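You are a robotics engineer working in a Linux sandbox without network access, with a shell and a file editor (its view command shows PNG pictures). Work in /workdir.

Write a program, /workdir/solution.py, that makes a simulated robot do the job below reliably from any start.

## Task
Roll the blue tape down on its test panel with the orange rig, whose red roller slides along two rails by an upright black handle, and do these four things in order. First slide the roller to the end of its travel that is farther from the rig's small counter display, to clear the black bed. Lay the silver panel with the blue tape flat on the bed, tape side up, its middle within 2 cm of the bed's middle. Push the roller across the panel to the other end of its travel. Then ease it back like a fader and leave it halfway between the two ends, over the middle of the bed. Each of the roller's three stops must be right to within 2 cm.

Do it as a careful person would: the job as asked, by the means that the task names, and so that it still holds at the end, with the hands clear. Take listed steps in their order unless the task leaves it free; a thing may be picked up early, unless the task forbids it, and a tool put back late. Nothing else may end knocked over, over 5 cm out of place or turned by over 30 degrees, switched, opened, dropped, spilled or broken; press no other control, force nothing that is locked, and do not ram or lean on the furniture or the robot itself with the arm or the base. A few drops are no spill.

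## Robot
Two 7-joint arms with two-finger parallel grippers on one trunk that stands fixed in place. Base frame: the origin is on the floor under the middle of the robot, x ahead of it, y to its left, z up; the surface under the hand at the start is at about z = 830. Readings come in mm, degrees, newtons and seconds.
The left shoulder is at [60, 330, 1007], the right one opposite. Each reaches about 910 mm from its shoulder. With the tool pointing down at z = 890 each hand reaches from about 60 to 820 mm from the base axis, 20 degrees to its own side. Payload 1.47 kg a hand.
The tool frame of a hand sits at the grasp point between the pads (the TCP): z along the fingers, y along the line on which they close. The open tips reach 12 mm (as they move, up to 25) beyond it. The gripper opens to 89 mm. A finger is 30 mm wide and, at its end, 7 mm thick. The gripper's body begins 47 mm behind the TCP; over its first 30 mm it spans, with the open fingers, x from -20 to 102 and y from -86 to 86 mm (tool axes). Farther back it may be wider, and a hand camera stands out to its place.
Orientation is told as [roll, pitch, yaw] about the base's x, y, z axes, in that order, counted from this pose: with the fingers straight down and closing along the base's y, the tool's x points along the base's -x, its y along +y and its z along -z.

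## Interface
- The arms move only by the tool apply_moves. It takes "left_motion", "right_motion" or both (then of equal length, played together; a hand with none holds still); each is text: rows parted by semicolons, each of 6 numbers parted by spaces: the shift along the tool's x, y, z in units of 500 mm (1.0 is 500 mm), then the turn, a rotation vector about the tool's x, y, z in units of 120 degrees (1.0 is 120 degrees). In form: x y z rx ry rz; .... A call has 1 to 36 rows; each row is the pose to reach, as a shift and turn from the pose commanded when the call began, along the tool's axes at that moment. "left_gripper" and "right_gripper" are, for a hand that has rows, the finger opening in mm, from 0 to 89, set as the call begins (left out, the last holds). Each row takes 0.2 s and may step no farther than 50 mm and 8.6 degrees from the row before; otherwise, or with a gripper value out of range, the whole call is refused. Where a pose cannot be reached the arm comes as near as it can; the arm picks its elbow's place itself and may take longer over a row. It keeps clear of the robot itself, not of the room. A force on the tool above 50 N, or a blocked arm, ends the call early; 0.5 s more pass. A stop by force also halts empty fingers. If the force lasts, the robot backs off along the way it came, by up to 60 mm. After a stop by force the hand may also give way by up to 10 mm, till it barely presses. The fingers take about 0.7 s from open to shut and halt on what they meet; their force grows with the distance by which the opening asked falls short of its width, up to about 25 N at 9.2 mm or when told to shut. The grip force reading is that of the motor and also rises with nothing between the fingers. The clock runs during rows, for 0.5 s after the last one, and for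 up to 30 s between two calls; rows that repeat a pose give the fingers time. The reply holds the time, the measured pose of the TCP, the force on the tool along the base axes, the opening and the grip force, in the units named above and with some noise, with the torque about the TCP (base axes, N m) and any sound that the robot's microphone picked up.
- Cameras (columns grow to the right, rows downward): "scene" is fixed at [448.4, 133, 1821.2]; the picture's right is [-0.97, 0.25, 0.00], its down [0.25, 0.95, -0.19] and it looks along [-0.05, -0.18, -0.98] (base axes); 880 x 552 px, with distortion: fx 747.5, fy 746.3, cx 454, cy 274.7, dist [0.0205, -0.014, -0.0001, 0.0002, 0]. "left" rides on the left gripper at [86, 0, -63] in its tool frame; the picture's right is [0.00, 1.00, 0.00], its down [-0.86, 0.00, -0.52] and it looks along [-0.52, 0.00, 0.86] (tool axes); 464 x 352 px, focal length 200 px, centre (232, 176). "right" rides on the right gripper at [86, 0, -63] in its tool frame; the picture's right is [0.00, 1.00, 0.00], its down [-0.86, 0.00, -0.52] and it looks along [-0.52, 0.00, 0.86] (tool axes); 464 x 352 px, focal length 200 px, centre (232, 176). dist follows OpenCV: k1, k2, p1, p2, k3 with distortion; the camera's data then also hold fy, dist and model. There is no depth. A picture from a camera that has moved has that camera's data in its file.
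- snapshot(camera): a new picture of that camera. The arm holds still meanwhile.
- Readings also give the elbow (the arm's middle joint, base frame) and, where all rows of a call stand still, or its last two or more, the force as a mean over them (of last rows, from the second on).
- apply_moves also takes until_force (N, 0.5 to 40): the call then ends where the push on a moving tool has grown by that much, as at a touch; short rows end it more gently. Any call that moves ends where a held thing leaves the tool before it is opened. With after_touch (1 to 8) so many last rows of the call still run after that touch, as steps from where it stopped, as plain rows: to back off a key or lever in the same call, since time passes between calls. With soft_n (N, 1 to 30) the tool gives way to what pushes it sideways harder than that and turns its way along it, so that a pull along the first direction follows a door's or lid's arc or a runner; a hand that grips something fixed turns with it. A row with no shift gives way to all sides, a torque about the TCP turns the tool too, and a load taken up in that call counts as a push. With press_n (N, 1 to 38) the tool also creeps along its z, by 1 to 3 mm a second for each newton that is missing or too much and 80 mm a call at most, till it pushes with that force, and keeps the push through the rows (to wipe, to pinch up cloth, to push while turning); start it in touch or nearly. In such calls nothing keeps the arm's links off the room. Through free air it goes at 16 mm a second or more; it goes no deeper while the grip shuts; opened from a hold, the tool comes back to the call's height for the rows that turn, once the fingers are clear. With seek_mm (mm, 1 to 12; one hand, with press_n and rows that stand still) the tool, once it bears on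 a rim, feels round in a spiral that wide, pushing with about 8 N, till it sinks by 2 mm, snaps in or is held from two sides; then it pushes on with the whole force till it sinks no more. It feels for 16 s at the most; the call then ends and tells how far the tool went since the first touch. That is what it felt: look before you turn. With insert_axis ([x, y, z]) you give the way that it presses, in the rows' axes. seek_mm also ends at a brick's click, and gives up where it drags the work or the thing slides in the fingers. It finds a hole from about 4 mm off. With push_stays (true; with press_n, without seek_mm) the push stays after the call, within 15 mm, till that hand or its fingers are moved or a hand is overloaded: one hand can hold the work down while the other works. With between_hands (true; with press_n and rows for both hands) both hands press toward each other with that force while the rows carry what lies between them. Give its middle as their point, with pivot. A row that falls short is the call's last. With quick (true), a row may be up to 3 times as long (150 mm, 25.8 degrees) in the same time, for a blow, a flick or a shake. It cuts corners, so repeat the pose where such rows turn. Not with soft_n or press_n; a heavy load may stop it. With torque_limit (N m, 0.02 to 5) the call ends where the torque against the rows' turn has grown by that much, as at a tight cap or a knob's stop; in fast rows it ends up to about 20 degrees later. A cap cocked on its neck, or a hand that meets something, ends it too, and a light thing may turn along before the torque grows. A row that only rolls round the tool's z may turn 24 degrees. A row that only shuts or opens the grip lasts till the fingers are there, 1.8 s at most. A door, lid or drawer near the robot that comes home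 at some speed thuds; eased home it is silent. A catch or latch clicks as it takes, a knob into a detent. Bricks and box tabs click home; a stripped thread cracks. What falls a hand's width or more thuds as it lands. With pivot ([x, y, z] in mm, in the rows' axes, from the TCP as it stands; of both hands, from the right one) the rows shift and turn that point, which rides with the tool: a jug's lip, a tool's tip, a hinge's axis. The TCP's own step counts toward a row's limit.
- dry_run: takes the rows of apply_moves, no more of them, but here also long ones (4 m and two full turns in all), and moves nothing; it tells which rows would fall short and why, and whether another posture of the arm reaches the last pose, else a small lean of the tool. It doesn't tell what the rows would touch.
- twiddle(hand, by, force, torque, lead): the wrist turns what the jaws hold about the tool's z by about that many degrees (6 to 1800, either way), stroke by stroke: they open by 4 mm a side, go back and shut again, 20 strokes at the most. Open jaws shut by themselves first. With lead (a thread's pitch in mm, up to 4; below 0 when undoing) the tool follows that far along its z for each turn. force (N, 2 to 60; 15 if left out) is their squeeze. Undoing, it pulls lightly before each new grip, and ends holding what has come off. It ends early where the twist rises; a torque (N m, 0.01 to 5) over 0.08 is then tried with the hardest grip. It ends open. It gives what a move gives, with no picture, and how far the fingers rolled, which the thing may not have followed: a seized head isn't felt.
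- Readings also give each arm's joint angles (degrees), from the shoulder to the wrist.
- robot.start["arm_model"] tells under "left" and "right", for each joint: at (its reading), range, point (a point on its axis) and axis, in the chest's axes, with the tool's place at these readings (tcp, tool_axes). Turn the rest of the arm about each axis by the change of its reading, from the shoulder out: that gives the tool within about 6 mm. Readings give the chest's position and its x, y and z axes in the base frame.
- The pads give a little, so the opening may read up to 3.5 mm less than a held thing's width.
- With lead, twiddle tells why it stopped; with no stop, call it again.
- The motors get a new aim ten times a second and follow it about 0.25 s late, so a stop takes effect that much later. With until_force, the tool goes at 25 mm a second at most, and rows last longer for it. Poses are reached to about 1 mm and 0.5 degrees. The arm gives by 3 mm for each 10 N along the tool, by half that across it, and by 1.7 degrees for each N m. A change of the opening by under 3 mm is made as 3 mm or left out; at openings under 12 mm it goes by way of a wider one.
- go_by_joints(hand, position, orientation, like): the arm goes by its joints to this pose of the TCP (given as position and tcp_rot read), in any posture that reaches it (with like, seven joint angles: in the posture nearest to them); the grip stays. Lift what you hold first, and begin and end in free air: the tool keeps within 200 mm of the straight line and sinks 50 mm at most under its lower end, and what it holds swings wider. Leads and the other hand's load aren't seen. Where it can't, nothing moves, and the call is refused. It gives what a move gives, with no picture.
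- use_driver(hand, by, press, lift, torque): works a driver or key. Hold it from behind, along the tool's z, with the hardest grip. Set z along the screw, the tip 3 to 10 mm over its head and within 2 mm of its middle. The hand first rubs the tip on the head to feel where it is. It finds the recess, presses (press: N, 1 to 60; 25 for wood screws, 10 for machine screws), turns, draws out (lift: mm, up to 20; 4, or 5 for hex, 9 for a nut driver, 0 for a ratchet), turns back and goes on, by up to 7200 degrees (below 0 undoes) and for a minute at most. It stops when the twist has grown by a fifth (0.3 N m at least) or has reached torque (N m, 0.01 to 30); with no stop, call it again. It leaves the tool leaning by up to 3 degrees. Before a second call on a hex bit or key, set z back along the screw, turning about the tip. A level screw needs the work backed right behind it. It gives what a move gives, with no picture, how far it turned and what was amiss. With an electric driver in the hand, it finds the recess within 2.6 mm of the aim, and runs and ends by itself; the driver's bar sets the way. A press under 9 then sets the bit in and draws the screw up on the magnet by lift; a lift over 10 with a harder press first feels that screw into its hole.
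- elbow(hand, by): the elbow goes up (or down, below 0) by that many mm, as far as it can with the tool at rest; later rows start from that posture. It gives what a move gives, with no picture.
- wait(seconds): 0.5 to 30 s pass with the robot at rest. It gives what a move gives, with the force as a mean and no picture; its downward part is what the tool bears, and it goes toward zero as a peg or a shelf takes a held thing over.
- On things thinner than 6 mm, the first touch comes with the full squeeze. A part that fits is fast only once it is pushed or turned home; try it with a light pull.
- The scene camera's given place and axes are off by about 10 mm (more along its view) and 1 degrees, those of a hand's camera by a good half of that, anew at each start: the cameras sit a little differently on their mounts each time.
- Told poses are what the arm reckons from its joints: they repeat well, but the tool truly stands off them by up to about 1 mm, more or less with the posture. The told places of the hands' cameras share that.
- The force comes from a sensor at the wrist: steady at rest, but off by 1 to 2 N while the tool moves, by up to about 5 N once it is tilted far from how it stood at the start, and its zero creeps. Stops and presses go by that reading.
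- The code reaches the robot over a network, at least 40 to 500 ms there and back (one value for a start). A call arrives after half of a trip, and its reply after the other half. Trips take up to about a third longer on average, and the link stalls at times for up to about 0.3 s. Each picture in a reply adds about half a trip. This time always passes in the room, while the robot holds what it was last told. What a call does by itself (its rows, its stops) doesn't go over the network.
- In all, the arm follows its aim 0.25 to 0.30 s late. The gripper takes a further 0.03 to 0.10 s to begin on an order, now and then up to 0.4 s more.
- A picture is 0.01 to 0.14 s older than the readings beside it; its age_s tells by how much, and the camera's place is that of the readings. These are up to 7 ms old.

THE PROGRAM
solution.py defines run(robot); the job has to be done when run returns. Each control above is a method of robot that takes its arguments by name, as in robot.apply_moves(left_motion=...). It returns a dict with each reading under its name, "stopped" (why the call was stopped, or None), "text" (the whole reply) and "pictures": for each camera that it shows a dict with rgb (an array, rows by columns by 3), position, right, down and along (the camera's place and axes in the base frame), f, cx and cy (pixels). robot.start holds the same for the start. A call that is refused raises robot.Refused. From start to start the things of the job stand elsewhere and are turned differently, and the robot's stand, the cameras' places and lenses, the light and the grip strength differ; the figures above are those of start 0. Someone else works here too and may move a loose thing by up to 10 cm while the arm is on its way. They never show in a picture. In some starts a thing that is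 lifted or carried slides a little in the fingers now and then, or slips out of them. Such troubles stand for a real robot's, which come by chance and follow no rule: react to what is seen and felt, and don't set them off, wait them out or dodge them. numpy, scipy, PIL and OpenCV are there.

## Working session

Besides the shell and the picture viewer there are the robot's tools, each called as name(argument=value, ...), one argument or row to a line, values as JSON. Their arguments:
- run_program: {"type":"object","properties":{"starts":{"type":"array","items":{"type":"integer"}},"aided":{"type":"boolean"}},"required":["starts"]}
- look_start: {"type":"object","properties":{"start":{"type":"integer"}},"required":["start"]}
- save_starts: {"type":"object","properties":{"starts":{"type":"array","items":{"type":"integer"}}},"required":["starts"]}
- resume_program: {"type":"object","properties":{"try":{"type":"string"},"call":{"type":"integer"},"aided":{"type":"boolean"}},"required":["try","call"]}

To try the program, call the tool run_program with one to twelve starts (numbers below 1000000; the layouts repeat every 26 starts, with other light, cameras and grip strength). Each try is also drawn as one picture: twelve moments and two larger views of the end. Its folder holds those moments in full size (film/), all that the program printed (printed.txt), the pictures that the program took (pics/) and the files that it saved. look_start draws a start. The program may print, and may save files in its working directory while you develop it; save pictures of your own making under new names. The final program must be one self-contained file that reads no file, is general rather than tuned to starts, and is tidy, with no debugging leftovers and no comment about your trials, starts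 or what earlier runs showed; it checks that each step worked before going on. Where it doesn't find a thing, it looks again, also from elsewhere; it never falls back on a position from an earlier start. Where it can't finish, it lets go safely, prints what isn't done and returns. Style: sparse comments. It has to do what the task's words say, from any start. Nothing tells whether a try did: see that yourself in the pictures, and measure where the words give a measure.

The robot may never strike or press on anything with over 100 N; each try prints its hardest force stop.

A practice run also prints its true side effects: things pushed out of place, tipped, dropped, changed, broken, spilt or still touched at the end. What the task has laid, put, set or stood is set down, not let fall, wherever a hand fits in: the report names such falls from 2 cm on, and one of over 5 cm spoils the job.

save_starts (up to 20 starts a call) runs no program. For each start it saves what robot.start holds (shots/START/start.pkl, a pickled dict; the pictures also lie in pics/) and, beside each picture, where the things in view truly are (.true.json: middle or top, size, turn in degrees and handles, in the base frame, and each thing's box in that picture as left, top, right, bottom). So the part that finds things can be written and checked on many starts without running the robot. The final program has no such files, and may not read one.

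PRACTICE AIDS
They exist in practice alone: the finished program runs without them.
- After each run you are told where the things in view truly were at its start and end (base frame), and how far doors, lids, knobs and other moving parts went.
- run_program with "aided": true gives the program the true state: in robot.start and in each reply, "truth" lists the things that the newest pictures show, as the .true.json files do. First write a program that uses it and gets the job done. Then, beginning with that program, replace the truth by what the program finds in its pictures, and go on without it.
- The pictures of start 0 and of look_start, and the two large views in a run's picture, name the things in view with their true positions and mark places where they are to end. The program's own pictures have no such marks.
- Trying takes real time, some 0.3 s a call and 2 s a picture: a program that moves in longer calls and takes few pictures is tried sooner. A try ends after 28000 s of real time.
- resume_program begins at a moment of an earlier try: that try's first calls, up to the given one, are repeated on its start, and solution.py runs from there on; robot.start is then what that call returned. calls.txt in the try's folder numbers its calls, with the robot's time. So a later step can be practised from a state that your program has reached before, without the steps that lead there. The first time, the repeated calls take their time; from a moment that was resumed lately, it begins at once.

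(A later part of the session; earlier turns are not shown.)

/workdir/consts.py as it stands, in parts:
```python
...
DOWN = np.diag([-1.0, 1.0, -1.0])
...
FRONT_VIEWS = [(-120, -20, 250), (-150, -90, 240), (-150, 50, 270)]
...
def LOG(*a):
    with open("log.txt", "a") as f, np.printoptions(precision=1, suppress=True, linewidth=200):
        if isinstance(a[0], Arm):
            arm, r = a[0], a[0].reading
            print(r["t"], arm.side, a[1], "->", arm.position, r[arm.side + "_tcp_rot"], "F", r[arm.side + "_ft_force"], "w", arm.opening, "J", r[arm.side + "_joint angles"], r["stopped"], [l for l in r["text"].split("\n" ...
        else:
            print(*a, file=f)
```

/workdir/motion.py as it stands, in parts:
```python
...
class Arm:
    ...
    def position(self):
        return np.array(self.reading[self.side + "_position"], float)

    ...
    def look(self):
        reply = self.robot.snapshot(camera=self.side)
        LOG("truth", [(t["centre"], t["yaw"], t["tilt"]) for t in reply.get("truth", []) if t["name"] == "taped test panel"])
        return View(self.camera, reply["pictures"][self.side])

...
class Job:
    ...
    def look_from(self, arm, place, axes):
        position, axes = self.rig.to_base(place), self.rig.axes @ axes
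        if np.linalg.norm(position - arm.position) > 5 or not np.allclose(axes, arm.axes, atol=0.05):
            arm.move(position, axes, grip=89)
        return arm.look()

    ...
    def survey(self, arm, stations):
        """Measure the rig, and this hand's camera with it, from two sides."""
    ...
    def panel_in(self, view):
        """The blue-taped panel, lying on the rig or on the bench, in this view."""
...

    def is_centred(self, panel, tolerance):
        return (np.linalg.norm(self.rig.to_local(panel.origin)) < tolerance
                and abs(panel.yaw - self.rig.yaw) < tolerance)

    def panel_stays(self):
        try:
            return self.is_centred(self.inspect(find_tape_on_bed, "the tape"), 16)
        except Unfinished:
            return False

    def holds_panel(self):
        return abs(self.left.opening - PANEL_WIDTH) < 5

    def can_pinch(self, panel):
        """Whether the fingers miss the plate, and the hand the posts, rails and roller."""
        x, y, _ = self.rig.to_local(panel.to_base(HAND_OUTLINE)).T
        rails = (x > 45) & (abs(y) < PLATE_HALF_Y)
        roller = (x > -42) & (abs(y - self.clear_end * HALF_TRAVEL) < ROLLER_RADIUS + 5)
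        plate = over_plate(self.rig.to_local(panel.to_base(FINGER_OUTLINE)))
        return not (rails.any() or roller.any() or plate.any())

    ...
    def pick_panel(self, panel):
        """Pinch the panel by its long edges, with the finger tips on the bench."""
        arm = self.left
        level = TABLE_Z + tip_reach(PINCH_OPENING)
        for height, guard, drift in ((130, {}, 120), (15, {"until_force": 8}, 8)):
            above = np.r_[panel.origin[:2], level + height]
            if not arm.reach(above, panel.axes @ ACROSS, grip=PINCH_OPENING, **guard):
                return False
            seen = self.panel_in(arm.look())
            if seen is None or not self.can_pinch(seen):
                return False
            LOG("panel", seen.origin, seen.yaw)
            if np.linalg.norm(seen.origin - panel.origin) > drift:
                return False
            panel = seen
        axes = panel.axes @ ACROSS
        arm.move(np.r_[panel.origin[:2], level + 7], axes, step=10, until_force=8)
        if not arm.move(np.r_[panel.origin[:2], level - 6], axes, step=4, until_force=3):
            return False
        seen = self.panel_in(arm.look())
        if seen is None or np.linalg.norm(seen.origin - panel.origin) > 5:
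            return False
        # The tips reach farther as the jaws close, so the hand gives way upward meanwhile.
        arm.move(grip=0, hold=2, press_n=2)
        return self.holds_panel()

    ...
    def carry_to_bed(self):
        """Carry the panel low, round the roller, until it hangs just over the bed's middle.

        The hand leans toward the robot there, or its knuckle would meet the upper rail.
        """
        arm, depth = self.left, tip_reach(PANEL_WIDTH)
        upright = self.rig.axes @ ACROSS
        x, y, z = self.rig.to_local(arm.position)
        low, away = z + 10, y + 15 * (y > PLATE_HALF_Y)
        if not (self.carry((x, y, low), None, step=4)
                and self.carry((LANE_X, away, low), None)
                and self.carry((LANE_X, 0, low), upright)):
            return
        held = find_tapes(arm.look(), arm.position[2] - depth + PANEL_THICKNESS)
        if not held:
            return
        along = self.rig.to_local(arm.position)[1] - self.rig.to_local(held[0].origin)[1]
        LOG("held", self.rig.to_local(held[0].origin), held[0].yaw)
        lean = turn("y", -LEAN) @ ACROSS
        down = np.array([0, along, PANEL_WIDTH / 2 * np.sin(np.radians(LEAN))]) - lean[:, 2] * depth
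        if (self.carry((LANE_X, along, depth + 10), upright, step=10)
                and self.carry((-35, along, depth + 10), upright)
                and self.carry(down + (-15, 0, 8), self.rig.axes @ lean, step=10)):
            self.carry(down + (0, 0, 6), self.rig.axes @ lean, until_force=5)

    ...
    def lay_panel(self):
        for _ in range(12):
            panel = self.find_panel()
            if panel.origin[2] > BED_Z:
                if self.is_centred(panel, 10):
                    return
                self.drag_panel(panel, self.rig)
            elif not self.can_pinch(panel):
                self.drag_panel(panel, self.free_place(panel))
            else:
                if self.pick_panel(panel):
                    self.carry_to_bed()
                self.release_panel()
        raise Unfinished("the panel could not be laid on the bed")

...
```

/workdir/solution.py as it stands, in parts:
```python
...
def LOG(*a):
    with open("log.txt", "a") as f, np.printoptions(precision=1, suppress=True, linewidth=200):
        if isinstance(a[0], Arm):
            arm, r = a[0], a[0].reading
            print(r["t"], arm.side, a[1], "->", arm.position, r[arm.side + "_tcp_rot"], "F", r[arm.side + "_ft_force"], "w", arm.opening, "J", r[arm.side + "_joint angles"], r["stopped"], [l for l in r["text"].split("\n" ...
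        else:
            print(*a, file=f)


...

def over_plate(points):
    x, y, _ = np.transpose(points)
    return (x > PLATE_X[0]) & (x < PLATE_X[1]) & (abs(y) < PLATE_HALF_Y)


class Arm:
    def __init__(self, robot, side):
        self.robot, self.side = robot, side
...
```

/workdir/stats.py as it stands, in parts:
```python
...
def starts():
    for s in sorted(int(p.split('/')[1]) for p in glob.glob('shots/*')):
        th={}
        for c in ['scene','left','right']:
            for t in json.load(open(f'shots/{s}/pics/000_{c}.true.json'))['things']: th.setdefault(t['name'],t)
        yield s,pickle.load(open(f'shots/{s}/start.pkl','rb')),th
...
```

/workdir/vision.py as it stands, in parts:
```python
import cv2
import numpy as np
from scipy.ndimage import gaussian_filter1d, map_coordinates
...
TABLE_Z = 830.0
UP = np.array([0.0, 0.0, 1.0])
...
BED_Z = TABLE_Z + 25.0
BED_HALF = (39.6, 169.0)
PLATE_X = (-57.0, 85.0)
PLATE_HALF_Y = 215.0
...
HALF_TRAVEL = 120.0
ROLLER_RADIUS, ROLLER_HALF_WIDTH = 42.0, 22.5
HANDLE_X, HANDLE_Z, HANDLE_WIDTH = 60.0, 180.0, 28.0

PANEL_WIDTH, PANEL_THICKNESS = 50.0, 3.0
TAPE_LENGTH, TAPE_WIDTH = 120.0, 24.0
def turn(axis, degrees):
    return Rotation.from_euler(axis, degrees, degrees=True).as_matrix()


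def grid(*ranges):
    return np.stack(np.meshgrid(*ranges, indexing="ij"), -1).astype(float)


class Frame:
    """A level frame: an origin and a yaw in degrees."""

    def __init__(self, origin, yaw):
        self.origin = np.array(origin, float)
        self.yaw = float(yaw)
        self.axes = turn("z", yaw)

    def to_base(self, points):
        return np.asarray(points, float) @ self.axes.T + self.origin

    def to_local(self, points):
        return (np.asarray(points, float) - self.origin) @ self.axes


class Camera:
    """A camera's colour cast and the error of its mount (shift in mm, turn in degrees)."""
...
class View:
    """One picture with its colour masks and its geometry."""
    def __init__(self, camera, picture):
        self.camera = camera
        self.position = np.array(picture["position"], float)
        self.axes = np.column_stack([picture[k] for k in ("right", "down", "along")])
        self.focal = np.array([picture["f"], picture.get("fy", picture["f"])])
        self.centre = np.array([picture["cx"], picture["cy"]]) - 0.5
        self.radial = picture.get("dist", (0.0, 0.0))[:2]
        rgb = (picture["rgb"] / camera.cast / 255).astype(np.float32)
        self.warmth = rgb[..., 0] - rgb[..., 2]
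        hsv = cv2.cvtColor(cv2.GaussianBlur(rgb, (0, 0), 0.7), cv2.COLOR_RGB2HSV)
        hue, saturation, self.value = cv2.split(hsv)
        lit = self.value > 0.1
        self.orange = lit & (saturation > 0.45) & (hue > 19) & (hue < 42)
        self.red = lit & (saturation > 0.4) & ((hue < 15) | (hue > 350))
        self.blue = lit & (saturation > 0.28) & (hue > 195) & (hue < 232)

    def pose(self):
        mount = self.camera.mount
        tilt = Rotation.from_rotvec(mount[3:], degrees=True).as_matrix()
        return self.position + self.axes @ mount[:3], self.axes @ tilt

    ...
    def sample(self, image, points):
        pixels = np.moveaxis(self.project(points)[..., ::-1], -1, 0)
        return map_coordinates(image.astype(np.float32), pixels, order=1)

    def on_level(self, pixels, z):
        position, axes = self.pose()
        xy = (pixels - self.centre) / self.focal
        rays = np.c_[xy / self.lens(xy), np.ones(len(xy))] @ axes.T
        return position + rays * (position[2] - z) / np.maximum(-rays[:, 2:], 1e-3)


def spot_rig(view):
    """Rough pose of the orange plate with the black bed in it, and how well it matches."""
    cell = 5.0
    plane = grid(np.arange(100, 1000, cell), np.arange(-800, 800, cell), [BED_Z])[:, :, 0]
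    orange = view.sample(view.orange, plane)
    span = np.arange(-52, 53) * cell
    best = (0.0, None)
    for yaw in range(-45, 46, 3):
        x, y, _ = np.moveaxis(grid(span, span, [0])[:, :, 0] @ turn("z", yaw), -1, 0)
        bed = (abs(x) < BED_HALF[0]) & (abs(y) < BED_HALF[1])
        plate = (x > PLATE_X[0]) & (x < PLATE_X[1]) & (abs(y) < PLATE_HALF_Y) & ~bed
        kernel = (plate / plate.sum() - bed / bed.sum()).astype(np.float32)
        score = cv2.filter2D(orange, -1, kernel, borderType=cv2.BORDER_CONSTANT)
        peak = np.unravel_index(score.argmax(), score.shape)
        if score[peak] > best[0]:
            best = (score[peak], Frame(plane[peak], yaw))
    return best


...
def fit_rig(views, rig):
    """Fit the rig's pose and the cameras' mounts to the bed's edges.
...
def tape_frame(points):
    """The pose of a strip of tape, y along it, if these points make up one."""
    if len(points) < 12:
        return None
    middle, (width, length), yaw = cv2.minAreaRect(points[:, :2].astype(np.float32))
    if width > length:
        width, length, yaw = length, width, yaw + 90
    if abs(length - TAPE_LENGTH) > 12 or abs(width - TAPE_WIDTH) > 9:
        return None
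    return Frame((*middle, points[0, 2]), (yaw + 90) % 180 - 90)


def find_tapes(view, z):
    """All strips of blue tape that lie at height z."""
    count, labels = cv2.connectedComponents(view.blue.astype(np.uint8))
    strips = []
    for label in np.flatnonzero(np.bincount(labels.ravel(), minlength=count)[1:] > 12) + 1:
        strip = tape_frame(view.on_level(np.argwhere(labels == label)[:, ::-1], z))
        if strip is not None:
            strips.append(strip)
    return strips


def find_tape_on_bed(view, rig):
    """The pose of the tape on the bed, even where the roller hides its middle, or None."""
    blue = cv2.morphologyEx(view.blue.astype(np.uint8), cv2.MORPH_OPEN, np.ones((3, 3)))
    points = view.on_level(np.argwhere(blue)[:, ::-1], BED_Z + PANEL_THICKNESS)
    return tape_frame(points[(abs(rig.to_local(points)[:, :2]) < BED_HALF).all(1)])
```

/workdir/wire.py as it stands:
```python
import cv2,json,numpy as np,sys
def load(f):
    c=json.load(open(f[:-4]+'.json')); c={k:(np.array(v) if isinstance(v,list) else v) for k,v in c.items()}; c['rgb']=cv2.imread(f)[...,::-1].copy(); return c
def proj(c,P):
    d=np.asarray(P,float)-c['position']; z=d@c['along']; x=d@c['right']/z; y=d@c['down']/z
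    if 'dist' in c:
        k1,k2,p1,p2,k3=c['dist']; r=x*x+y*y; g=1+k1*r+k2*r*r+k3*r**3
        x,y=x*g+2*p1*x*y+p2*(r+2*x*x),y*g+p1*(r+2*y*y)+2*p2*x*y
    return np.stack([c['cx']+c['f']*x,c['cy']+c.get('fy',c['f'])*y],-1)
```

View /workdir/my/m1.png

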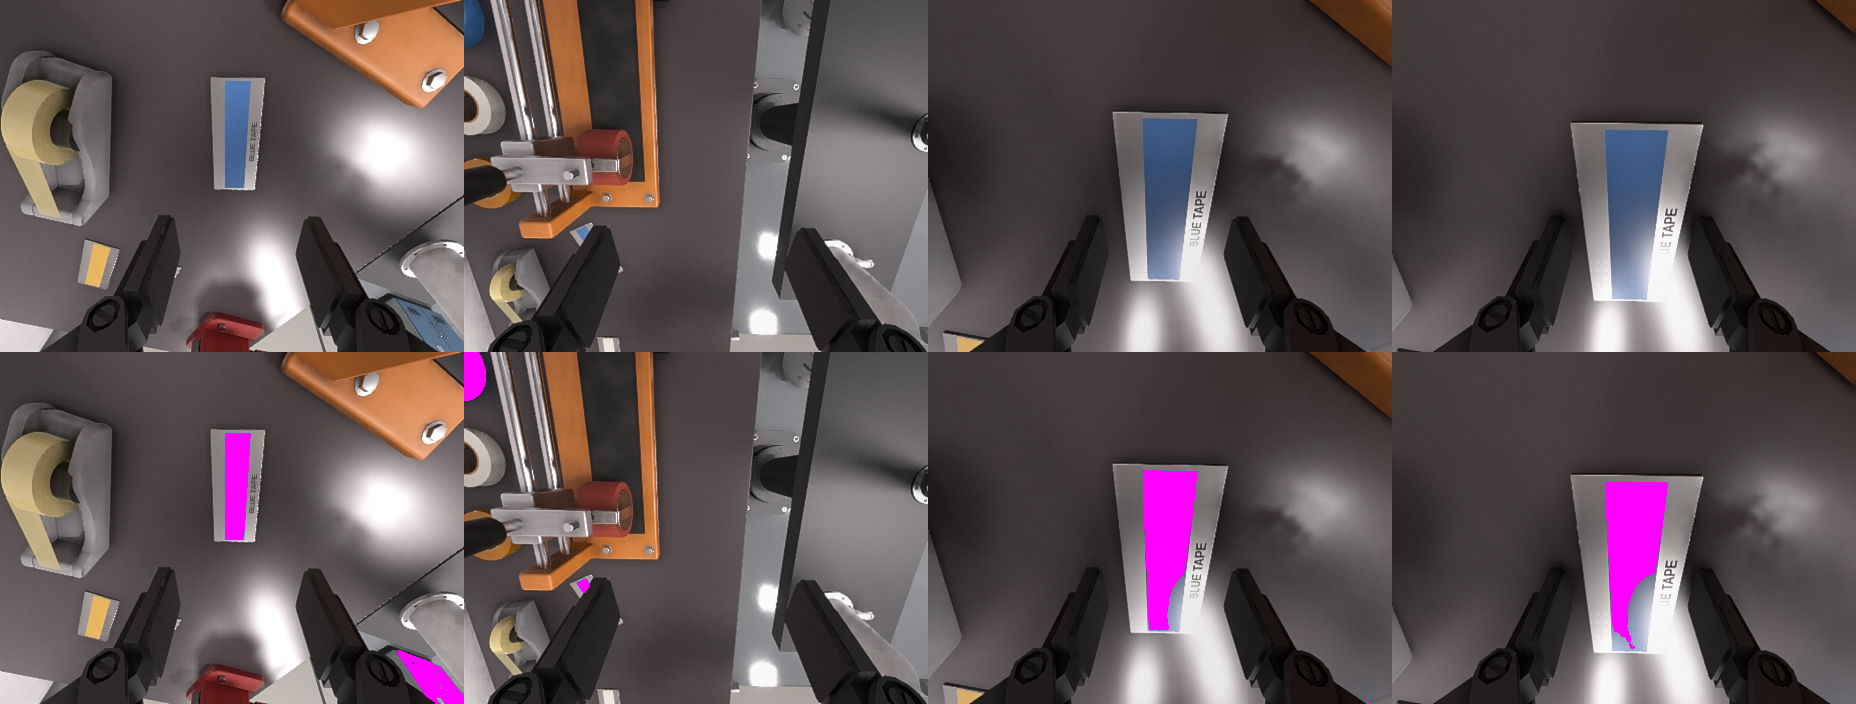

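```bash
cd /workdir; cat > t4.py <<'E'
import sys,glob
from vision import *
from wire import load
np.set_printoptions(precision=2,suppress=True,linewidth=220)
d='runs/013_start12/pics/'
c=Camera(load(d+'000_left.png')); p=load(d+'089_left.png'); print(c.cast)
rgb=cv2.GaussianBlur((p['rgb']/c.cast/255).astype(np.float32),(0,0),.7); hsv=cv2.cvtColor(rgb,cv2.COLOR_RGB2HSV)
for row in (160,250,290):
    cols=np.arange(190,290,6)
    print(row,'b-r',(rgb[row,cols,2]-rgb[row,cols,0])); print('    sat',hsv[row,cols,1]); print('    hue',hsv[row,cols,0].round())
# over all runs: b-r and saturation outside of strong blue
out=[]
for d in sorted(glob.glob('runs/01[123]_start*')):
    fs=sorted(glob.glob(d+'/pics/*_left.png')); c=Camera(load(fs[0])); 
    for f in fs[1:]:
        p=load(f)
        if p['position'][2]>960: continue
        rgb=cv2.GaussianBlur((p['rgb']/c.cast/255).astype(np.float32),(0,0),.7); hsv=cv2.cvtColor(rgb,cv2.COLOR_RGB2HSV)
        v=View(c,p); n,lab=cv2.connectedComponents(v.blue.astype(np.uint8))
        if n<2: continue
        k=np.bincount(lab.ravel())[1:].argmax()+1; m=(lab==k).astype(np.uint8)
        if m.sum()<2000: continue
        hull=np.zeros_like(m); cv2.fillConvexPoly(hull,cv2.convexHull(np.argwhere(m)[:,::-1].astype(np.int32)),1)
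        ring=(cv2.dilate(hull,np.ones((15,15)))>0)&~(cv2.dilate(hull,np.ones((7,7)))>0)
        br=rgb[...,2]-rgb[...,0]
        out.append((f,m.sum()/hull.sum(),np.percentile(hsv[...,1][m>0],2),np.median(hsv[...,1][m>0]),np.median(br[m>0]),np.median(br[ring]),np.percentile(br[ring],95)))
a=np.array([o[1:] for o in out]); print(len(a)); print(np.percentile(a,[0,5,50,95,100],axis=0))
for o in sorted(out,key=lambda o:o[1])[:8]: print(o[0],np.array(o[1:]))
E
python3 t4.py
```

```text
[1.04 0.97 0.98]
160 b-r [0.   0.   0.   0.   0.17 0.3  0.3  0.3  0.31 0.31 0.3  0.3  0.29 0.29 0.02 0.01 0.  ]
    sat [0.02 0.01 0.02 0.02 0.37 0.57 0.57 0.57 0.56 0.57 0.56 0.56 0.55 0.55 0.04 0.03 0.02]
    hue [120. 124. 135. 130. 215. 215. 214. 214. 214. 214. 215. 214. 214. 214. 187. 149. 126.]
250 b-r [-0.    0.02  0.02  0.02  0.02  0.18  0.18  0.17  0.16  0.14  0.13  0.12  0.07  0.06  0.05  0.06  0.03]
    sat [0.02 0.04 0.04 0.04 0.04 0.37 0.34 0.31 0.27 0.22 0.18 0.15 0.07 0.06 0.06 0.06 0.04]
    hue [314. 161. 157. 157. 160. 215. 215. 215. 212. 212. 210. 211. 184. 177. 175. 174. 182.]
290 b-r [0.   0.01 0.03 0.05 0.06 0.15 0.2  0.22 0.22 0.21 0.19 0.1  0.06 0.06 0.06 0.06 0.05]
    sat [0.01 0.02 0.05 0.06 0.06 0.17 0.25 0.27 0.28 0.26 0.22 0.1  0.07 0.07 0.06 0.06 0.06]
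    hue [241. 210. 165. 169. 174. 209. 213. 213. 213. 214. 212. 195. 176. 175. 175. 175. 173.]
120
[[ 0.65  0.28  0.46  0.21 -0.    0.  ]
 [ 0.95  0.31  0.52  0.25 -0.    0.01]
 [ 0.97  0.35  0.57  0.39  0.    0.01]
 [ 0.97  0.37  0.59  0.46  0.02  0.04]
 [ 0.98  0.39  0.59  0.55  0.06  0.2 ]]
runs/012_start8/pics/039_left.png [ 0.65  0.31  0.46  0.21 -0.    0.  ]
runs/013_start12/pics/089_left.png [0.85 0.28 0.52 0.25 0.01 0.19]
runs/013_start11/pics/037_left.png [0.87 0.29 0.47 0.38 0.06 0.1 ]
runs/013_start12/pics/075_left.png [0.92 0.29 0.52 0.26 0.01 0.2 ]
runs/013_start12/pics/086_left.png [0.94 0.29 0.52 0.23 0.01 0.14]
runs/013_start12/pics/072_left.png [0.94 0.29 0.52 0.26 0.01 0.15]
runs/012_start12/pics/039_left.png [ 0.96  0.33  0.47  0.22 -0.    0.  ]
runs/013_start14/pics/068_left.png [0.96 0.34 0.56 0.4  0.01 0.02]
```

```bash
cd /workdir; python3 - <<'E'
s=open('vision.py').read()
a=s.index('def find_tapes(view, z):')
s=s[:a]+'''def find_tapes(view, z):
    """All strips of blue tape that lie at height z; failing those, strips paled by glare."""
    for mask in (view.blue, view.pale_blue):
        _, labels = cv2.connectedComponents(mask.astype(np.uint8))
        seeds = np.bincount(labels[view.blue & mask], minlength=1)
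        strips = [tape_frame(view.on_level(np.argwhere(labels == label)[:, ::-1], z))
                  for label in np.flatnonzero(seeds > 12)]
        if any(strips):
            return list(filter(None, strips))
    return []


def tape_lies_at(view, pose, slack):
    """Whether blue shows within slack of a tape at this pose and not beyond; part may be hidden."""
    spots = grid(np.arange(-40, 41, 2), np.arange(-100, 101, 2), [0]).reshape(-1, 3)
    blue = view.sample(view.blue, pose.to_base(spots))
    inside = (abs(spots[:, :2]) < np.array([TAPE_WIDTH, TAPE_LENGTH]) / 2 + slack).all(1)
    return blue[inside].sum() > 40 and blue[~inside].sum() < 0.05 * blue[inside].sum()


def follow_tape(view, pose, reach):
    """The tape's pose anew if it is still within reach of this one, or None."""
    for strip in find_tapes(view, pose.origin[2]):
        if np.linalg.norm(strip.origin - pose.origin) < reach:
            return strip
    return pose if tape_lies_at(view, pose, 5) else None
'''
s=s.replace('''    if len(points) < 12:
        return None
''','')
s=s.replace('''(hue > 195) & (hue < 232)
''','''(hue > 195) & (hue < 232)
        self.pale_blue = lit & (saturation > 0.12) & (hue > 200) & (hue < 228)
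''')
open('vision.py','w').write(s)

s=open('motion.py').read()
a=s.index('    def is_centred(self'); b=s.index('    def holds_panel')
s=s[:a]+'''    def panel_stays(self):
        """Whether the tape is still seen in the middle of the bed."""
        middle = Frame(self.rig.origin + PANEL_THICKNESS * UP, self.rig.yaw)
        return any(tape_lies_at(self.look_from(self.right, place, DOWN), middle, 14)
                   for place in FRONT_VIEWS)

'''+s[b:]
s=s.replace('''            seen = self.panel_in(arm.look())
            if seen is None or not self.can_pinch(seen):
                return False
            LOG("panel", seen.origin, seen.yaw)
            if np.linalg.norm(seen.origin - panel.origin) > drift:
                return False
            panel = seen
''','''            panel = follow_tape(arm.look(), panel, drift)
            if panel is None or not self.can_pinch(panel):
                return False
            LOG("panel", panel.origin, panel.yaw)
''')
s=s.replace('''        seen = self.panel_in(arm.look())
        if seen is None or np.linalg.norm(seen.origin - panel.origin) > 5:
            return False
''','''        if follow_tape(arm.look(), panel, 5) is None:
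            return False
''')
s=s.replace('''        held = find_tapes(arm.look(), arm.position[2] - depth + PANEL_THICKNESS)
        if not held:
            return
        along = self.rig.to_local(arm.position)[1] - self.rig.to_local(held[0].origin)[1]
        LOG("held", self.rig.to_local(held[0].origin), held[0].yaw)
''','''        grasped = Frame(arm.position - (depth - PANEL_THICKNESS) * UP, self.rig.yaw)
        held = follow_tape(arm.look(), grasped, 25)
        if held is None:
            return
        along = -grasped.to_local(held.origin)[1]
        LOG("held", self.rig.to_local(held.origin), held.yaw, held is grasped)
''')
s=s.replace('''                if self.is_centred(panel, 10):
''','''                off = np.linalg.norm(self.rig.to_local(panel.origin)[:2])
                if off < 8 and abs(panel.yaw - self.rig.yaw) < 5:
''')
open('motion.py','w').write(s)
E
cat > t5.py <<'E'
import sys,glob,re
from vision import *
from wire import load
np.set_printoptions(precision=1,suppress=True,linewidth=220)
for d in sorted(glob.glob('runs/011_start*')):
    log=open(d+'/log.txt').read()
    num=lambda t:[float(x) for x in re.findall(r'-?\d+\.?\d*(?:e-?\d+)?',t)]
    n=num(re.search(r'^near.*',log,re.M).group(0)); rig=Frame(n[:3],n[3])
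    fs=sorted(glob.glob(d+'/pics/*_right.png')); c=Camera(load(fs[0])); c.mount=np.array(num(re.search(r'^survey.*',log,re.M).group(0))[-6:])
    out=[]
    for f in fs[-5:]:
        v=View(c,load(f)); pose=Frame(rig.origin+3*UP,rig.yaw)
        spots = grid(np.arange(-40, 41, 2), np.arange(-100, 101, 2), [0]).reshape(-1, 3)
        blue = v.sample(v.blue, pose.to_base(spots)); inside = (abs(spots[:, :2]) < np.array([12+14, 60+14])).all(1)
        out.append((int(blue[inside].sum()),int(blue[~inside].sum()),bool(tape_lies_at(v,pose,14)), int(sum(tape_lies_at(v,Frame(pose.origin+o,rig.yaw),14) for o in [(20,0,0),(-20,0,0),(0,22,0),(0,-22,0)]))))
    print(d[9:],out)
d='runs/013_start12/pics/'
c=Camera(load(d+'000_left.png')); c.mount=np.array([-5,-.8,6.5,0,.1,-1.1])
for n in ['072','075','086','089']:
    v=View(c,load(d+n+'_left.png')); print([(t.origin,round(t.yaw,1)) for t in find_tapes(v,833)],tape_lies_at(v,Frame((601,249,833),26),5),tape_lies_at(v,Frame((609,253,833),26),5))
E
python3 t5.py
```

```text
start0 [(0, 0, False, 0), (702, 0, True, 0), (707, 0, True, 0), (688, 0, True, 0), (156, 0, True, 0)]
start1 [(0, 0, False, 0), (755, 0, True, 0), (688, 0, True, 0), (753, 0, True, 0), (178, 0, True, 0)]
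start10 [(0, 0, False, 0), (716, 0, True, 1), (718, 0, True, 1), (721, 0, True, 1), (164, 0, True, 0)]
start11 [(0, 0, False, 0), (718, 0, True, 0), (715, 0, True, 0), (719, 0, True, 0), (167, 0, True, 0)]
start12 [(0, 0, False, 0), (733, 0, True, 0), (673, 0, True, 0), (721, 0, True, 0), (166, 0, True, 0)]
start2 [(0, 0, False, 0), (0, 0, False, 0), (0, 0, False, 0), (0, 0, False, 0), (0, 0, False, 0)]
start3 [(0, 0, False, 0), (705, 0, True, 0), (681, 0, True, 0), (678, 0, True, 0), (154, 0, True, 0)]
start5 [(0, 0, False, 0), (706, 0, True, 0), (667, 0, True, 0), (666, 0, True, 0), (176, 0, True, 0)]
start6 [(0, 0, False, 0), (670, 0, True, 0), (716, 0, True, 0), (669, 0, True, 0), (162, 0, True, 0)]
start7 [(0, 0, False, 0), (682, 0, True, 0), (715, 0, True, 0), (700, 0, True, 0), (185, 0, True, 0)]
start8 [(0, 0, False, 0), (688, 0, True, 0), (677, 0, True, 0), (693, 0, True, 0), (154, 0, True, 0)]
start9 [(0, 0, False, 0), (734, 0, True, 0), (724, 0, True, 0), (729, 0, True, 0), (156, 0, True, 0)]
[(array([601. , 248.9, 833. ]), 26.4)] True False
[(array([600.6, 249.5, 833. ]), 26.5)] True False
[(array([601.3, 248.9, 833. ]), 26.2)] True False
[(array([601.6, 248.2, 833. ]), 26.6)] True False
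```

```bash
cd /workdir; cat > consts.py <<'E'


# Tool axes: fingers down and closing along y, the same closing along x, and for the handle.
DOWN = np.diag([-1.0, 1.0, -1.0])
ACROSS = turn("z", 90) @ DOWN
HANDLE_AXES = turn("y", -30) @ DOWN

SAFE_Z = 1110.0
HOME = {"left": ((360.0, 300.0, 1180.0), [30, -29, -15, 104, -7, 104, -163]),
        "right": ((330.0, -380.0, 1180.0), [55, -47, -31, 110, -24, 110, -156])}

# Places to look from, in the rig's frame.
FRONT_PLACES = [(-120, -20, 250), (-150, -90, 240), (-150, 50, 270)]
RIGHT_STATIONS = [((-110, -50, 260), turn("x", 25) @ turn("z", -80) @ DOWN),
                  ((-110, -20, 250), DOWN),
                  ((-130, -90, 290), turn("x", 15) @ turn("z", -60) @ DOWN),
                  ((-140, 30, 280), DOWN)]
LEFT_STATIONS = [((-110, 100, 250), DOWN),
                 ((-110, 60, 250), turn("x", -25) @ ACROSS),
                 ((-140, 110, 290), turn("x", -25) @ ACROSS),
                 ((-150, 140, 280), DOWN)]
CLOSE_STATION = ((-140, 70, 110), turn("x", -20) @ ACROSS)
PANEL_STATIONS = [((-130, 130, 250), turn("x", -15) @ ACROSS),
                  ((-100, 280, 250), turn("x", -10) @ ACROSS),
                  ((-150, 60, 250), turn("x", -25) @ ACROSS),
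                  ((-120, 420, 280), ACROSS),
                  ((20, 380, 280), ACROSS),
                  ((-140, 0, 280), DOWN)]

LANE_X = -128.0
LEAN = 12.5
PINCH_OPENING, RELEASE_OPENING, DRAG_OPENING = 66.0, 58.0, 30.0

# Outlines for a pinch, from the panel's middle: the finger tips, and knuckles and camera above.
FINGER_OUTLINE = grid([-52, -33, 33, 52], [-18, 18], [0]).reshape(-1, 3)
HAND_OUTLINE = np.r_[grid(np.linspace(-80, 80, 5), [-25, 25], [0]).reshape(-1, 3),
                     grid([-30, 0, 30], [-108, -70], [0]).reshape(-1, 3)]

STEPS = ("clear the bed", "lay the panel", "roll across the panel", "leave the roller halfway")
E
cat > debuglog.py <<'E'


def LOG(*a):
    with open("log.txt", "a") as f, np.printoptions(precision=1, suppress=True, linewidth=200):
        if isinstance(a[0], Arm):
            arm, r = a[0], a[0].reading
            print(r["t"], arm.side, a[1], "->", arm.position, r[arm.side + "_tcp_rot"], "F", r[arm.side + "_ft_force"], "w", arm.opening, "J", r[arm.side + "_joint angles"], r["stopped"], [l for l in r["text"].split("\n") if "sound" in l or "hear" in l], file=f)
        else:
            print(*a, file=f)
E
cat > motion.py <<'E'


class Unfinished(Exception):
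    """The job cannot go on."""


def tip_reach(opening):
    """How far the finger tips stand beyond the TCP at this opening."""
    return np.interp(opening, (0, 30, 50, 60, 75, 89), (24.5, 25.2, 22.9, 21.2, 17.4, 12.3))


class Arm:
    def __init__(self, robot, side):
        self.robot, self.side = robot, side
        self.reading = robot.start
        self.camera = Camera(robot.start["pictures"][side])

    @property
    def position(self):
        return np.array(self.reading[self.side + "_position"], float)

    @property
    def axes(self):
        return turn("xyz", self.reading[self.side + "_tcp_rot"]) @ DOWN

    @property
    def opening(self):
        return self.reading[self.side + "_grip_width"]

    def look(self):
        reply = self.robot.snapshot(camera=self.side)
        LOG("truth", [(t["centre"], t["yaw"], t["tilt"]) for t in reply.get("truth", []) if t["name"] == "taped test panel"])
        return View(self.camera, reply["pictures"][self.side])

    def move(self, position=None, axes=None, grip=None, step=40.0, hold=0, **options):
        """Go straight to a pose; tells whether the call was stopped on the way."""
        shift = np.zeros(3) if position is None else (position - self.position) @ self.axes
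        twist = np.zeros(3) if axes is None else (
            Rotation.from_matrix(self.axes.T @ axes).as_rotvec(degrees=True))
        count = max(1, np.linalg.norm(shift) / step, np.linalg.norm(twist) / min(8.0, step / 3))
        count = min(int(np.ceil(count)), 36 - hold)
        shares = np.minimum(np.arange(1, count + hold + 1) / count, 1.0)
        rows = np.outer(shares, np.r_[shift / 500, twist / 120])
        options[self.side + "_motion"] = ";".join(" ".join(f"{v:.6f}" for v in r) for r in rows)
        if grip is not None:
            options[self.side + "_gripper"] = grip
        self.reading = self.robot.apply_moves(**options)
        LOG(self, position, options)
        return bool(self.reading["stopped"])

    def reach(self, position, axes=None, **options):
        """Move through free air; tells whether the hand got there."""
        stopped = self.move(position, axes, **options)
        return not stopped and np.linalg.norm(self.position - position) < 5

    def is_at(self, position, axes):
        return (np.linalg.norm(position - self.position) < 5
                and np.allclose(axes, self.axes, atol=0.05))

    def set_grip(self, opening):
        self.move(grip=opening, hold=3)

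    def go_home(self):
        """Go above the bench's near edge, in the posture that the job is worked from."""
        position, joints = HOME[self.side]
        if self.position[2] < SAFE_Z - 20:
            self.move(np.r_[self.position[:2], SAFE_Z])
        if abs(np.subtract(self.reading[self.side + "_joint angles"], joints)).max() > 130:
            with suppress(self.robot.Refused):
                self.reading = self.robot.go_by_joints(
                    hand=self.side, position=list(position), orientation=[0, 0, 0], like=joints)
        if not self.is_at(position, DOWN):
            self.move(position, DOWN, grip=89)


class Job:
    def __init__(self, robot):
        self.robot = robot
        self.left, self.right = Arm(robot, "left"), Arm(robot, "right")
        self.views = [View(arm.camera, robot.start["pictures"][arm.side])
                      for arm in (self.left, self.right)]
        self.rig = None
        self.clear_stop = None
        self.steps_done = 0

    def look_from(self, arm, place, axes):
        position, axes = self.rig.to_base(place), self.rig.axes @ axes
        if not arm.is_at(position, axes):
            arm.move(position, axes, grip=89)
        return arm.look()

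    def search_views(self):
        """Pictures of the bench: those at hand, the fixed camera's, then sweeps from high up."""
        yield from self.views
        picture = self.robot.snapshot(camera="scene")["pictures"]["scene"]
        yield View(Camera(picture), picture)
        for arm, side in ((self.right, -1), (self.left, 1)):
            for x, y in ((350, 100), (450, 250), (350, 420)):
                arm.move((x, side * y, 1200.0), DOWN)
                yield arm.look()
            arm.go_home()

    def survey(self, arm, stations):
        """Measure the rig, and this hand's camera with it, from two sides."""
        fresh = []
        for station in stations:
            fresh.append(self.look_from(arm, *station))
            if len(fresh) < 2:
                continue
            rig, support = fit_rig(self.views + fresh, self.rig)
            LOG("survey", rig.origin, rig.yaw, support, arm.camera.mount)
            if sum(count > 55 for count in support[-len(fresh):]) >= 2:
                self.rig = rig
                self.views += fresh
                return
        raise Unfinished("the rig's bed could not be measured")

    def inspect(self, read, what):
        """What read makes of the rig as the right hand sees it, from one place after another."""
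        for place in FRONT_PLACES:
            result = read(self.look_from(self.right, place, DOWN), self.rig)
            LOG(what, result)
            if result is not None:
                return result
        raise Unfinished(f"{what} was not found")

    def find_rig(self):
        self.rig = next(filter(None, map(spot_rig, self.search_views())), None)
        if self.rig is None:
            raise Unfinished("the rig was not found")
        self.left.go_home()
        self.survey(self.right, RIGHT_STATIONS)
        self.clear_stop = -HALF_TRAVEL * self.inspect(find_counter, "the counter")

    def calibrate_left(self):
        self.survey(self.left, LEFT_STATIONS)
        self.views.append(self.look_from(self.left, *CLOSE_STATION))
        self.rig, _ = fit_rig(self.views, self.rig)
        LOG("near", self.rig.origin, self.rig.yaw, _, self.left.camera.mount)

    def push_handle(self, start, goal):
        arm, axes = self.right, self.rig.axes @ HANDLE_AXES
        grasp = self.rig.to_base((HANDLE_X, start, HANDLE_Z))
        if not arm.reach(grasp - 90 * axes[:, 2], axes, grip=80):
            raise Unfinished("the handle is out of reach")
        if arm.reach(grasp, axes, until_force=10):
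            arm.set_grip(0)
            if abs(arm.opening - HANDLE_WIDTH) < 8:
                # At an end of the travel, aim past it and let the stop be felt.
                aim = goal + np.sign(goal) * 22
                arm.move(self.rig.to_base((HANDLE_X, aim, HANDLE_Z)), axes, until_force=14)
            arm.set_grip(70)
        arm.move(arm.position - 90 * axes[:, 2], step=25)

    def slide_roller(self, goal):
        pushes = 0
        while abs((place := self.inspect(find_roller, "the roller")) - goal) > 9:
            if pushes == 4:
                raise Unfinished(f"the roller stays {abs(place - goal):.0f} mm off its stop")
            self.push_handle(place, goal)
            pushes += 1

    def find_panel(self):
        """The blue-taped panel, lying on the rig or on the bench."""
        for station in PANEL_STATIONS:
            view = self.look_from(self.left, *station)
            for strip in find_tapes(view, BED_Z + PANEL_THICKNESS):
                if over_plate(self.rig.to_local(strip.origin)):
                    LOG("panel", self.rig.to_local(strip.origin), strip.yaw)
                    return strip
            for strip in find_tapes(view, TABLE_Z + PANEL_THICKNESS):
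                x, y, _ = self.rig.to_local(strip.origin)
                if BENCH_X[0] < x < BENCH_X[1] and BENCH_Y[0] < y < BENCH_Y[1]:
                    LOG("panel", self.rig.to_local(strip.origin), strip.yaw)
                    return strip
        raise Unfinished("the panel with the blue tape was not found")

    def panel_stays(self):
        """Whether the tape is still seen in the middle of the bed."""
        middle = Frame(self.rig.origin + PANEL_THICKNESS * UP, self.rig.yaw)
        return any(tape_lies_at(self.look_from(self.right, place, DOWN), middle, 14)
                   for place in FRONT_PLACES)

    def holds_panel(self):
        return abs(self.left.opening - PANEL_WIDTH) < 5

    def can_pinch(self, panel):
        """Whether the fingers miss the plate, and the hand the rails and the roller."""
        x, y, _ = self.rig.to_local(panel.to_base(HAND_OUTLINE)).T
        rails = (x > 45) & (abs(y) < PLATE_HALF_Y)
        roller = (x > -42) & (abs(y - self.clear_stop) < ROLLER_RADIUS + 5)
        plate = over_plate(self.rig.to_local(panel.to_base(FINGER_OUTLINE)))
        return not (rails.any() or roller.any() or plate.any())

    def free_place(self, panel):
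        """The nearest place, away from the rig, where the panel can be pinched."""
        outward = np.sign(self.rig.to_local(panel.origin)[1])
        for distance in range(5, 200, 5):
            for way in (-self.rig.axes[:, 0], outward * self.rig.axes[:, 1]):
                if self.can_pinch(Frame(panel.origin + way * distance, panel.yaw)):
                    return Frame(panel.origin + way * (distance + 15), panel.yaw)
        raise Unfinished("there is no room to take the panel")

    def drag_panel(self, panel, goal):
        """Slide the panel under two finger tips, which press on it away from the roller."""
        arm, axes = self.left, panel.axes @ DOWN
        side = np.sign(self.rig.to_local(panel.origin)[1] - self.clear_stop)
        spot = np.array([0, 18 * side, tip_reach(DRAG_OPENING)])
        touch = panel.to_base(spot)
        if (arm.reach(touch + 200 * UP, axes, grip=DRAG_OPENING)
                and arm.reach(touch + 50 * UP, axes, until_force=8)
                and arm.move(touch - 30 * UP, axes, step=4, until_force=3)):
            arm.move(hold=3, press_n=8)
            end = np.r_[goal.to_base(spot)[:2], arm.position[2]]
            arm.move(end, goal.axes @ DOWN, step=5, press_n=8)
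        arm.move(np.r_[arm.position[:2], touch[2] + 200])

    def pick_panel(self, panel):
        """Pinch the panel by its long edges, with the finger tips on the bench."""
        arm = self.left
        level = TABLE_Z + tip_reach(PINCH_OPENING)
        for height, guard, drift in ((130, {}, 120), (15, {"until_force": 8}, 8)):
            above = np.r_[panel.origin[:2], level + height]
            if not arm.reach(above, panel.axes @ ACROSS, grip=PINCH_OPENING, **guard):
                return False
            panel = follow_tape(arm.look(), panel, drift)
            if panel is None or not self.can_pinch(panel):
                return False
            LOG("seen", panel.origin, panel.yaw)
        axes = panel.axes @ ACROSS
        arm.move(np.r_[panel.origin[:2], level + 7], axes, step=10, until_force=8)
        touched = arm.move(np.r_[panel.origin[:2], level - 8], axes, step=4, until_force=3)
        if not touched or follow_tape(arm.look(), panel, 5) is None:
            return False
        # The tips reach farther as the jaws close, so the hand gives way upward meanwhile.
        arm.move(grip=0, hold=2, press_n=2)
        return self.holds_panel()

    def carry(self, place, axes, step=20, **options):
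        there = self.left.reach(self.rig.to_base(place), axes, step=step, **options)
        return there and self.holds_panel()

    def carry_to_bed(self):
        """Carry the panel low, round the roller, until it hangs just over the bed's middle.

        The hand leans toward the robot there, or its knuckle would meet the upper rail.
        """
        arm, depth = self.left, tip_reach(PANEL_WIDTH)
        upright = self.rig.axes @ ACROSS
        x, y, z = self.rig.to_local(arm.position)
        low, away = z + 10, y + 15 * (y > PLATE_HALF_Y)
        if not (self.carry((x, y, low), None, step=4)
                and self.carry((LANE_X, away, low), None)
                and self.carry((LANE_X, 0, low), upright)):
            return
        grasped = Frame(arm.position - (depth - PANEL_THICKNESS) * UP, self.rig.yaw)
        held = follow_tape(arm.look(), grasped, 25)
        if held is None:
            return
        along = -grasped.to_local(held.origin)[1]
        LOG("held", self.rig.to_local(held.origin), held.yaw, held is grasped)
        lean = turn("y", -LEAN) @ ACROSS
        middle = np.array([0, along, PANEL_WIDTH / 2 * np.sin(np.radians(LEAN))])
        landing = middle - depth * lean[:, 2]
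        if (self.carry((LANE_X, along, depth + 10), upright, step=10)
                and self.carry((-35, along, depth + 10), upright)
                and self.carry(landing + (-15, 0, 8), self.rig.axes @ lean, step=10)):
            self.carry(landing + (0, 0, 6), self.rig.axes @ lean, until_force=5)

    def release_panel(self):
        """Set down what the left hand holds, let go, and rise clear of the rig."""
        arm = self.left
        if self.holds_panel():
            arm.move(arm.position - 50 * UP, step=4, until_force=3)
        if arm.opening < RELEASE_OPENING - 3:
            arm.set_grip(RELEASE_OPENING)
        x, y, z = self.rig.to_local(arm.position)
        if z > 120:
            return
        if abs(y) < PLATE_HALF_Y and x > -30:
            arm.move(self.rig.to_base((x - 8, y, z + 12)), step=6)
            x = -50
        arm.move(self.rig.to_base((x, y, 130)))

    def lay_panel(self):
        for _ in range(14):
            panel = self.find_panel()
            x, y, z = self.rig.to_local(panel.origin)
            if z > 0:
                if np.hypot(x, y) < 8 and abs(panel.yaw - self.rig.yaw) < 5:
                    return
                self.drag_panel(panel, self.rig)
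            elif not self.can_pinch(panel):
                self.drag_panel(panel, self.free_place(panel))
            else:
                if self.pick_panel(panel):
                    self.carry_to_bed()
                self.release_panel()
        raise Unfinished("the panel could not be laid on the bed")

    def roll_down(self):
        """The pass and the way back to the middle; tells whether the panel stayed in place."""
        for goal in (-self.clear_stop, 0.0):
            if not self.panel_stays():
                return False
            self.slide_roller(goal)
            self.steps_done += 1
        return self.panel_stays()

    def work(self):
        self.left.go_home()
        self.right.go_home()
        self.find_rig()
        for attempt in range(3):
            self.slide_roller(self.clear_stop)
            self.steps_done = 1
            self.right.go_home()
            if attempt == 0:
                self.calibrate_left()
            self.lay_panel()
            self.steps_done = 2
            self.left.go_home()
            if self.roll_down():
                return
            self.steps_done = 0
        raise Unfinished("the panel does not stay in the middle of the bed")

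    def withdraw(self):
        """Let go of everything and take both hands away."""
        if self.rig is not None:
            self.release_panel()
        if self.right.opening < 60:
            self.right.set_grip(70)
        self.left.go_home()
        self.right.go_home()


def run(robot):
    job = Job(robot)
    try:
        job.work()
    except (Unfinished, robot.Refused) as reason:
        print(f"Not done: {', '.join(STEPS[job.steps_done:])} ({reason})")
    with suppress(robot.Refused):
        job.withdraw()
E
python3 - <<'E'
s=open('/workdir/vision.py').read()
s=s.replace('''import cv2
import numpy''','''"""Roll the blue tape down on its test panel.

The right hand works the roller by its handle and the left hand lays the panel.
Both find the rig and the tape with their own cameras and check each step by sight.
"""
from contextlib import suppress

import cv2
import numpy''')
s=s.replace('''HANDLE_X, HANDLE_Z, HANDLE_WIDTH = 60.0, 180.0, 28.0
''','''HANDLE_X, HANDLE_Z, HANDLE_WIDTH = 60.0, 180.0, 28.0
BENCH_X, BENCH_Y = (-230.0, 300.0), (-300.0, 700.0)
''')
s=s.replace('''    """Rough pose of the orange plate with the black bed in it, and how well it matches."""''','''    """Rough pose of the orange plate with the black bed in it, or None."""''')
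s=s.replace('''    best = (0.0, None)
    for yaw in range(-45, 46, 3):
        x, y, _ = np.moveaxis(grid(span, span, [0])[:, :, 0] @ turn("z", yaw), -1, 0)
        bed = (abs(x) < BED_HALF[0]) & (abs(y) < BED_HALF[1])
        plate = (x > PLATE_X[0]) & (x < PLATE_X[1]) & (abs(y) < PLATE_HALF_Y) & ~bed
''','''    best, rig = 0.55, None
    for yaw in range(-45, 46, 3):
        local = grid(span, span, [0])[:, :, 0] @ turn("z", yaw)
        bed = (abs(local[..., :2]) < BED_HALF).all(-1)
        plate = over_plate(local) & ~bed
''')
s=s.replace('''        if score[peak] > best[0]:
            best = (score[peak], Frame(plane[peak], yaw))
    return best
''','''        if score[peak] > best:
            best, rig = score[peak], Frame(plane[peak], yaw)
    return rig
''')
s=s.replace('''class Frame:
''','''def over_plate(points):
    x, y = points[..., 0], points[..., 1]
    return (x > PLATE_X[0]) & (x < PLATE_X[1]) & (abs(y) < PLATE_HALF_Y)


class Frame:
''')
open('/workdir/vision.py','w').write(s)
E
cat > build.sh <<'E'
#!/bin/bash
cd /workdir
if [ "$1" = final ]; then cat vision.py consts.py motion.py | grep -v '^ *LOG(' > solution.py
else cat vision.py consts.py debuglog.py motion.py $1 > solution.py; fi
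python3 -c "import solution"
E
chmod +x build.sh; ./build.sh; python3 --version; awk 'length>100' solution.py | grep -v LOG | cut -c1-80
python3 - <<'E'
import sys; sys.path.insert(0,'/workdir')
import numpy as np
from stats import starts
from solution import *
for s,st,th in starts():
    d={h:abs(np.subtract(st[h+'_joint angles'],HOME[h][1])).max() for h in HOME}
    if max(d.values())>90: print(s,{h:round(v) for h,v in d.items()},[st[h+'_joint angles'] for h in HOME if d[h]>90],[st[h+'_elbow'] for h in HOME if d[h]>90])
E
```

```text
Python 3.13.15
            print(r["t"], arm.side, a[1], "->", arm.position, r[arm.side + "_tcp
108 {'left': 26, 'right': 290} [[-24.2, -12.6, -21.5, 95.4, -4.5, 96.5, 134.4]] [[36.9, -341.1, 1303.8]]
```

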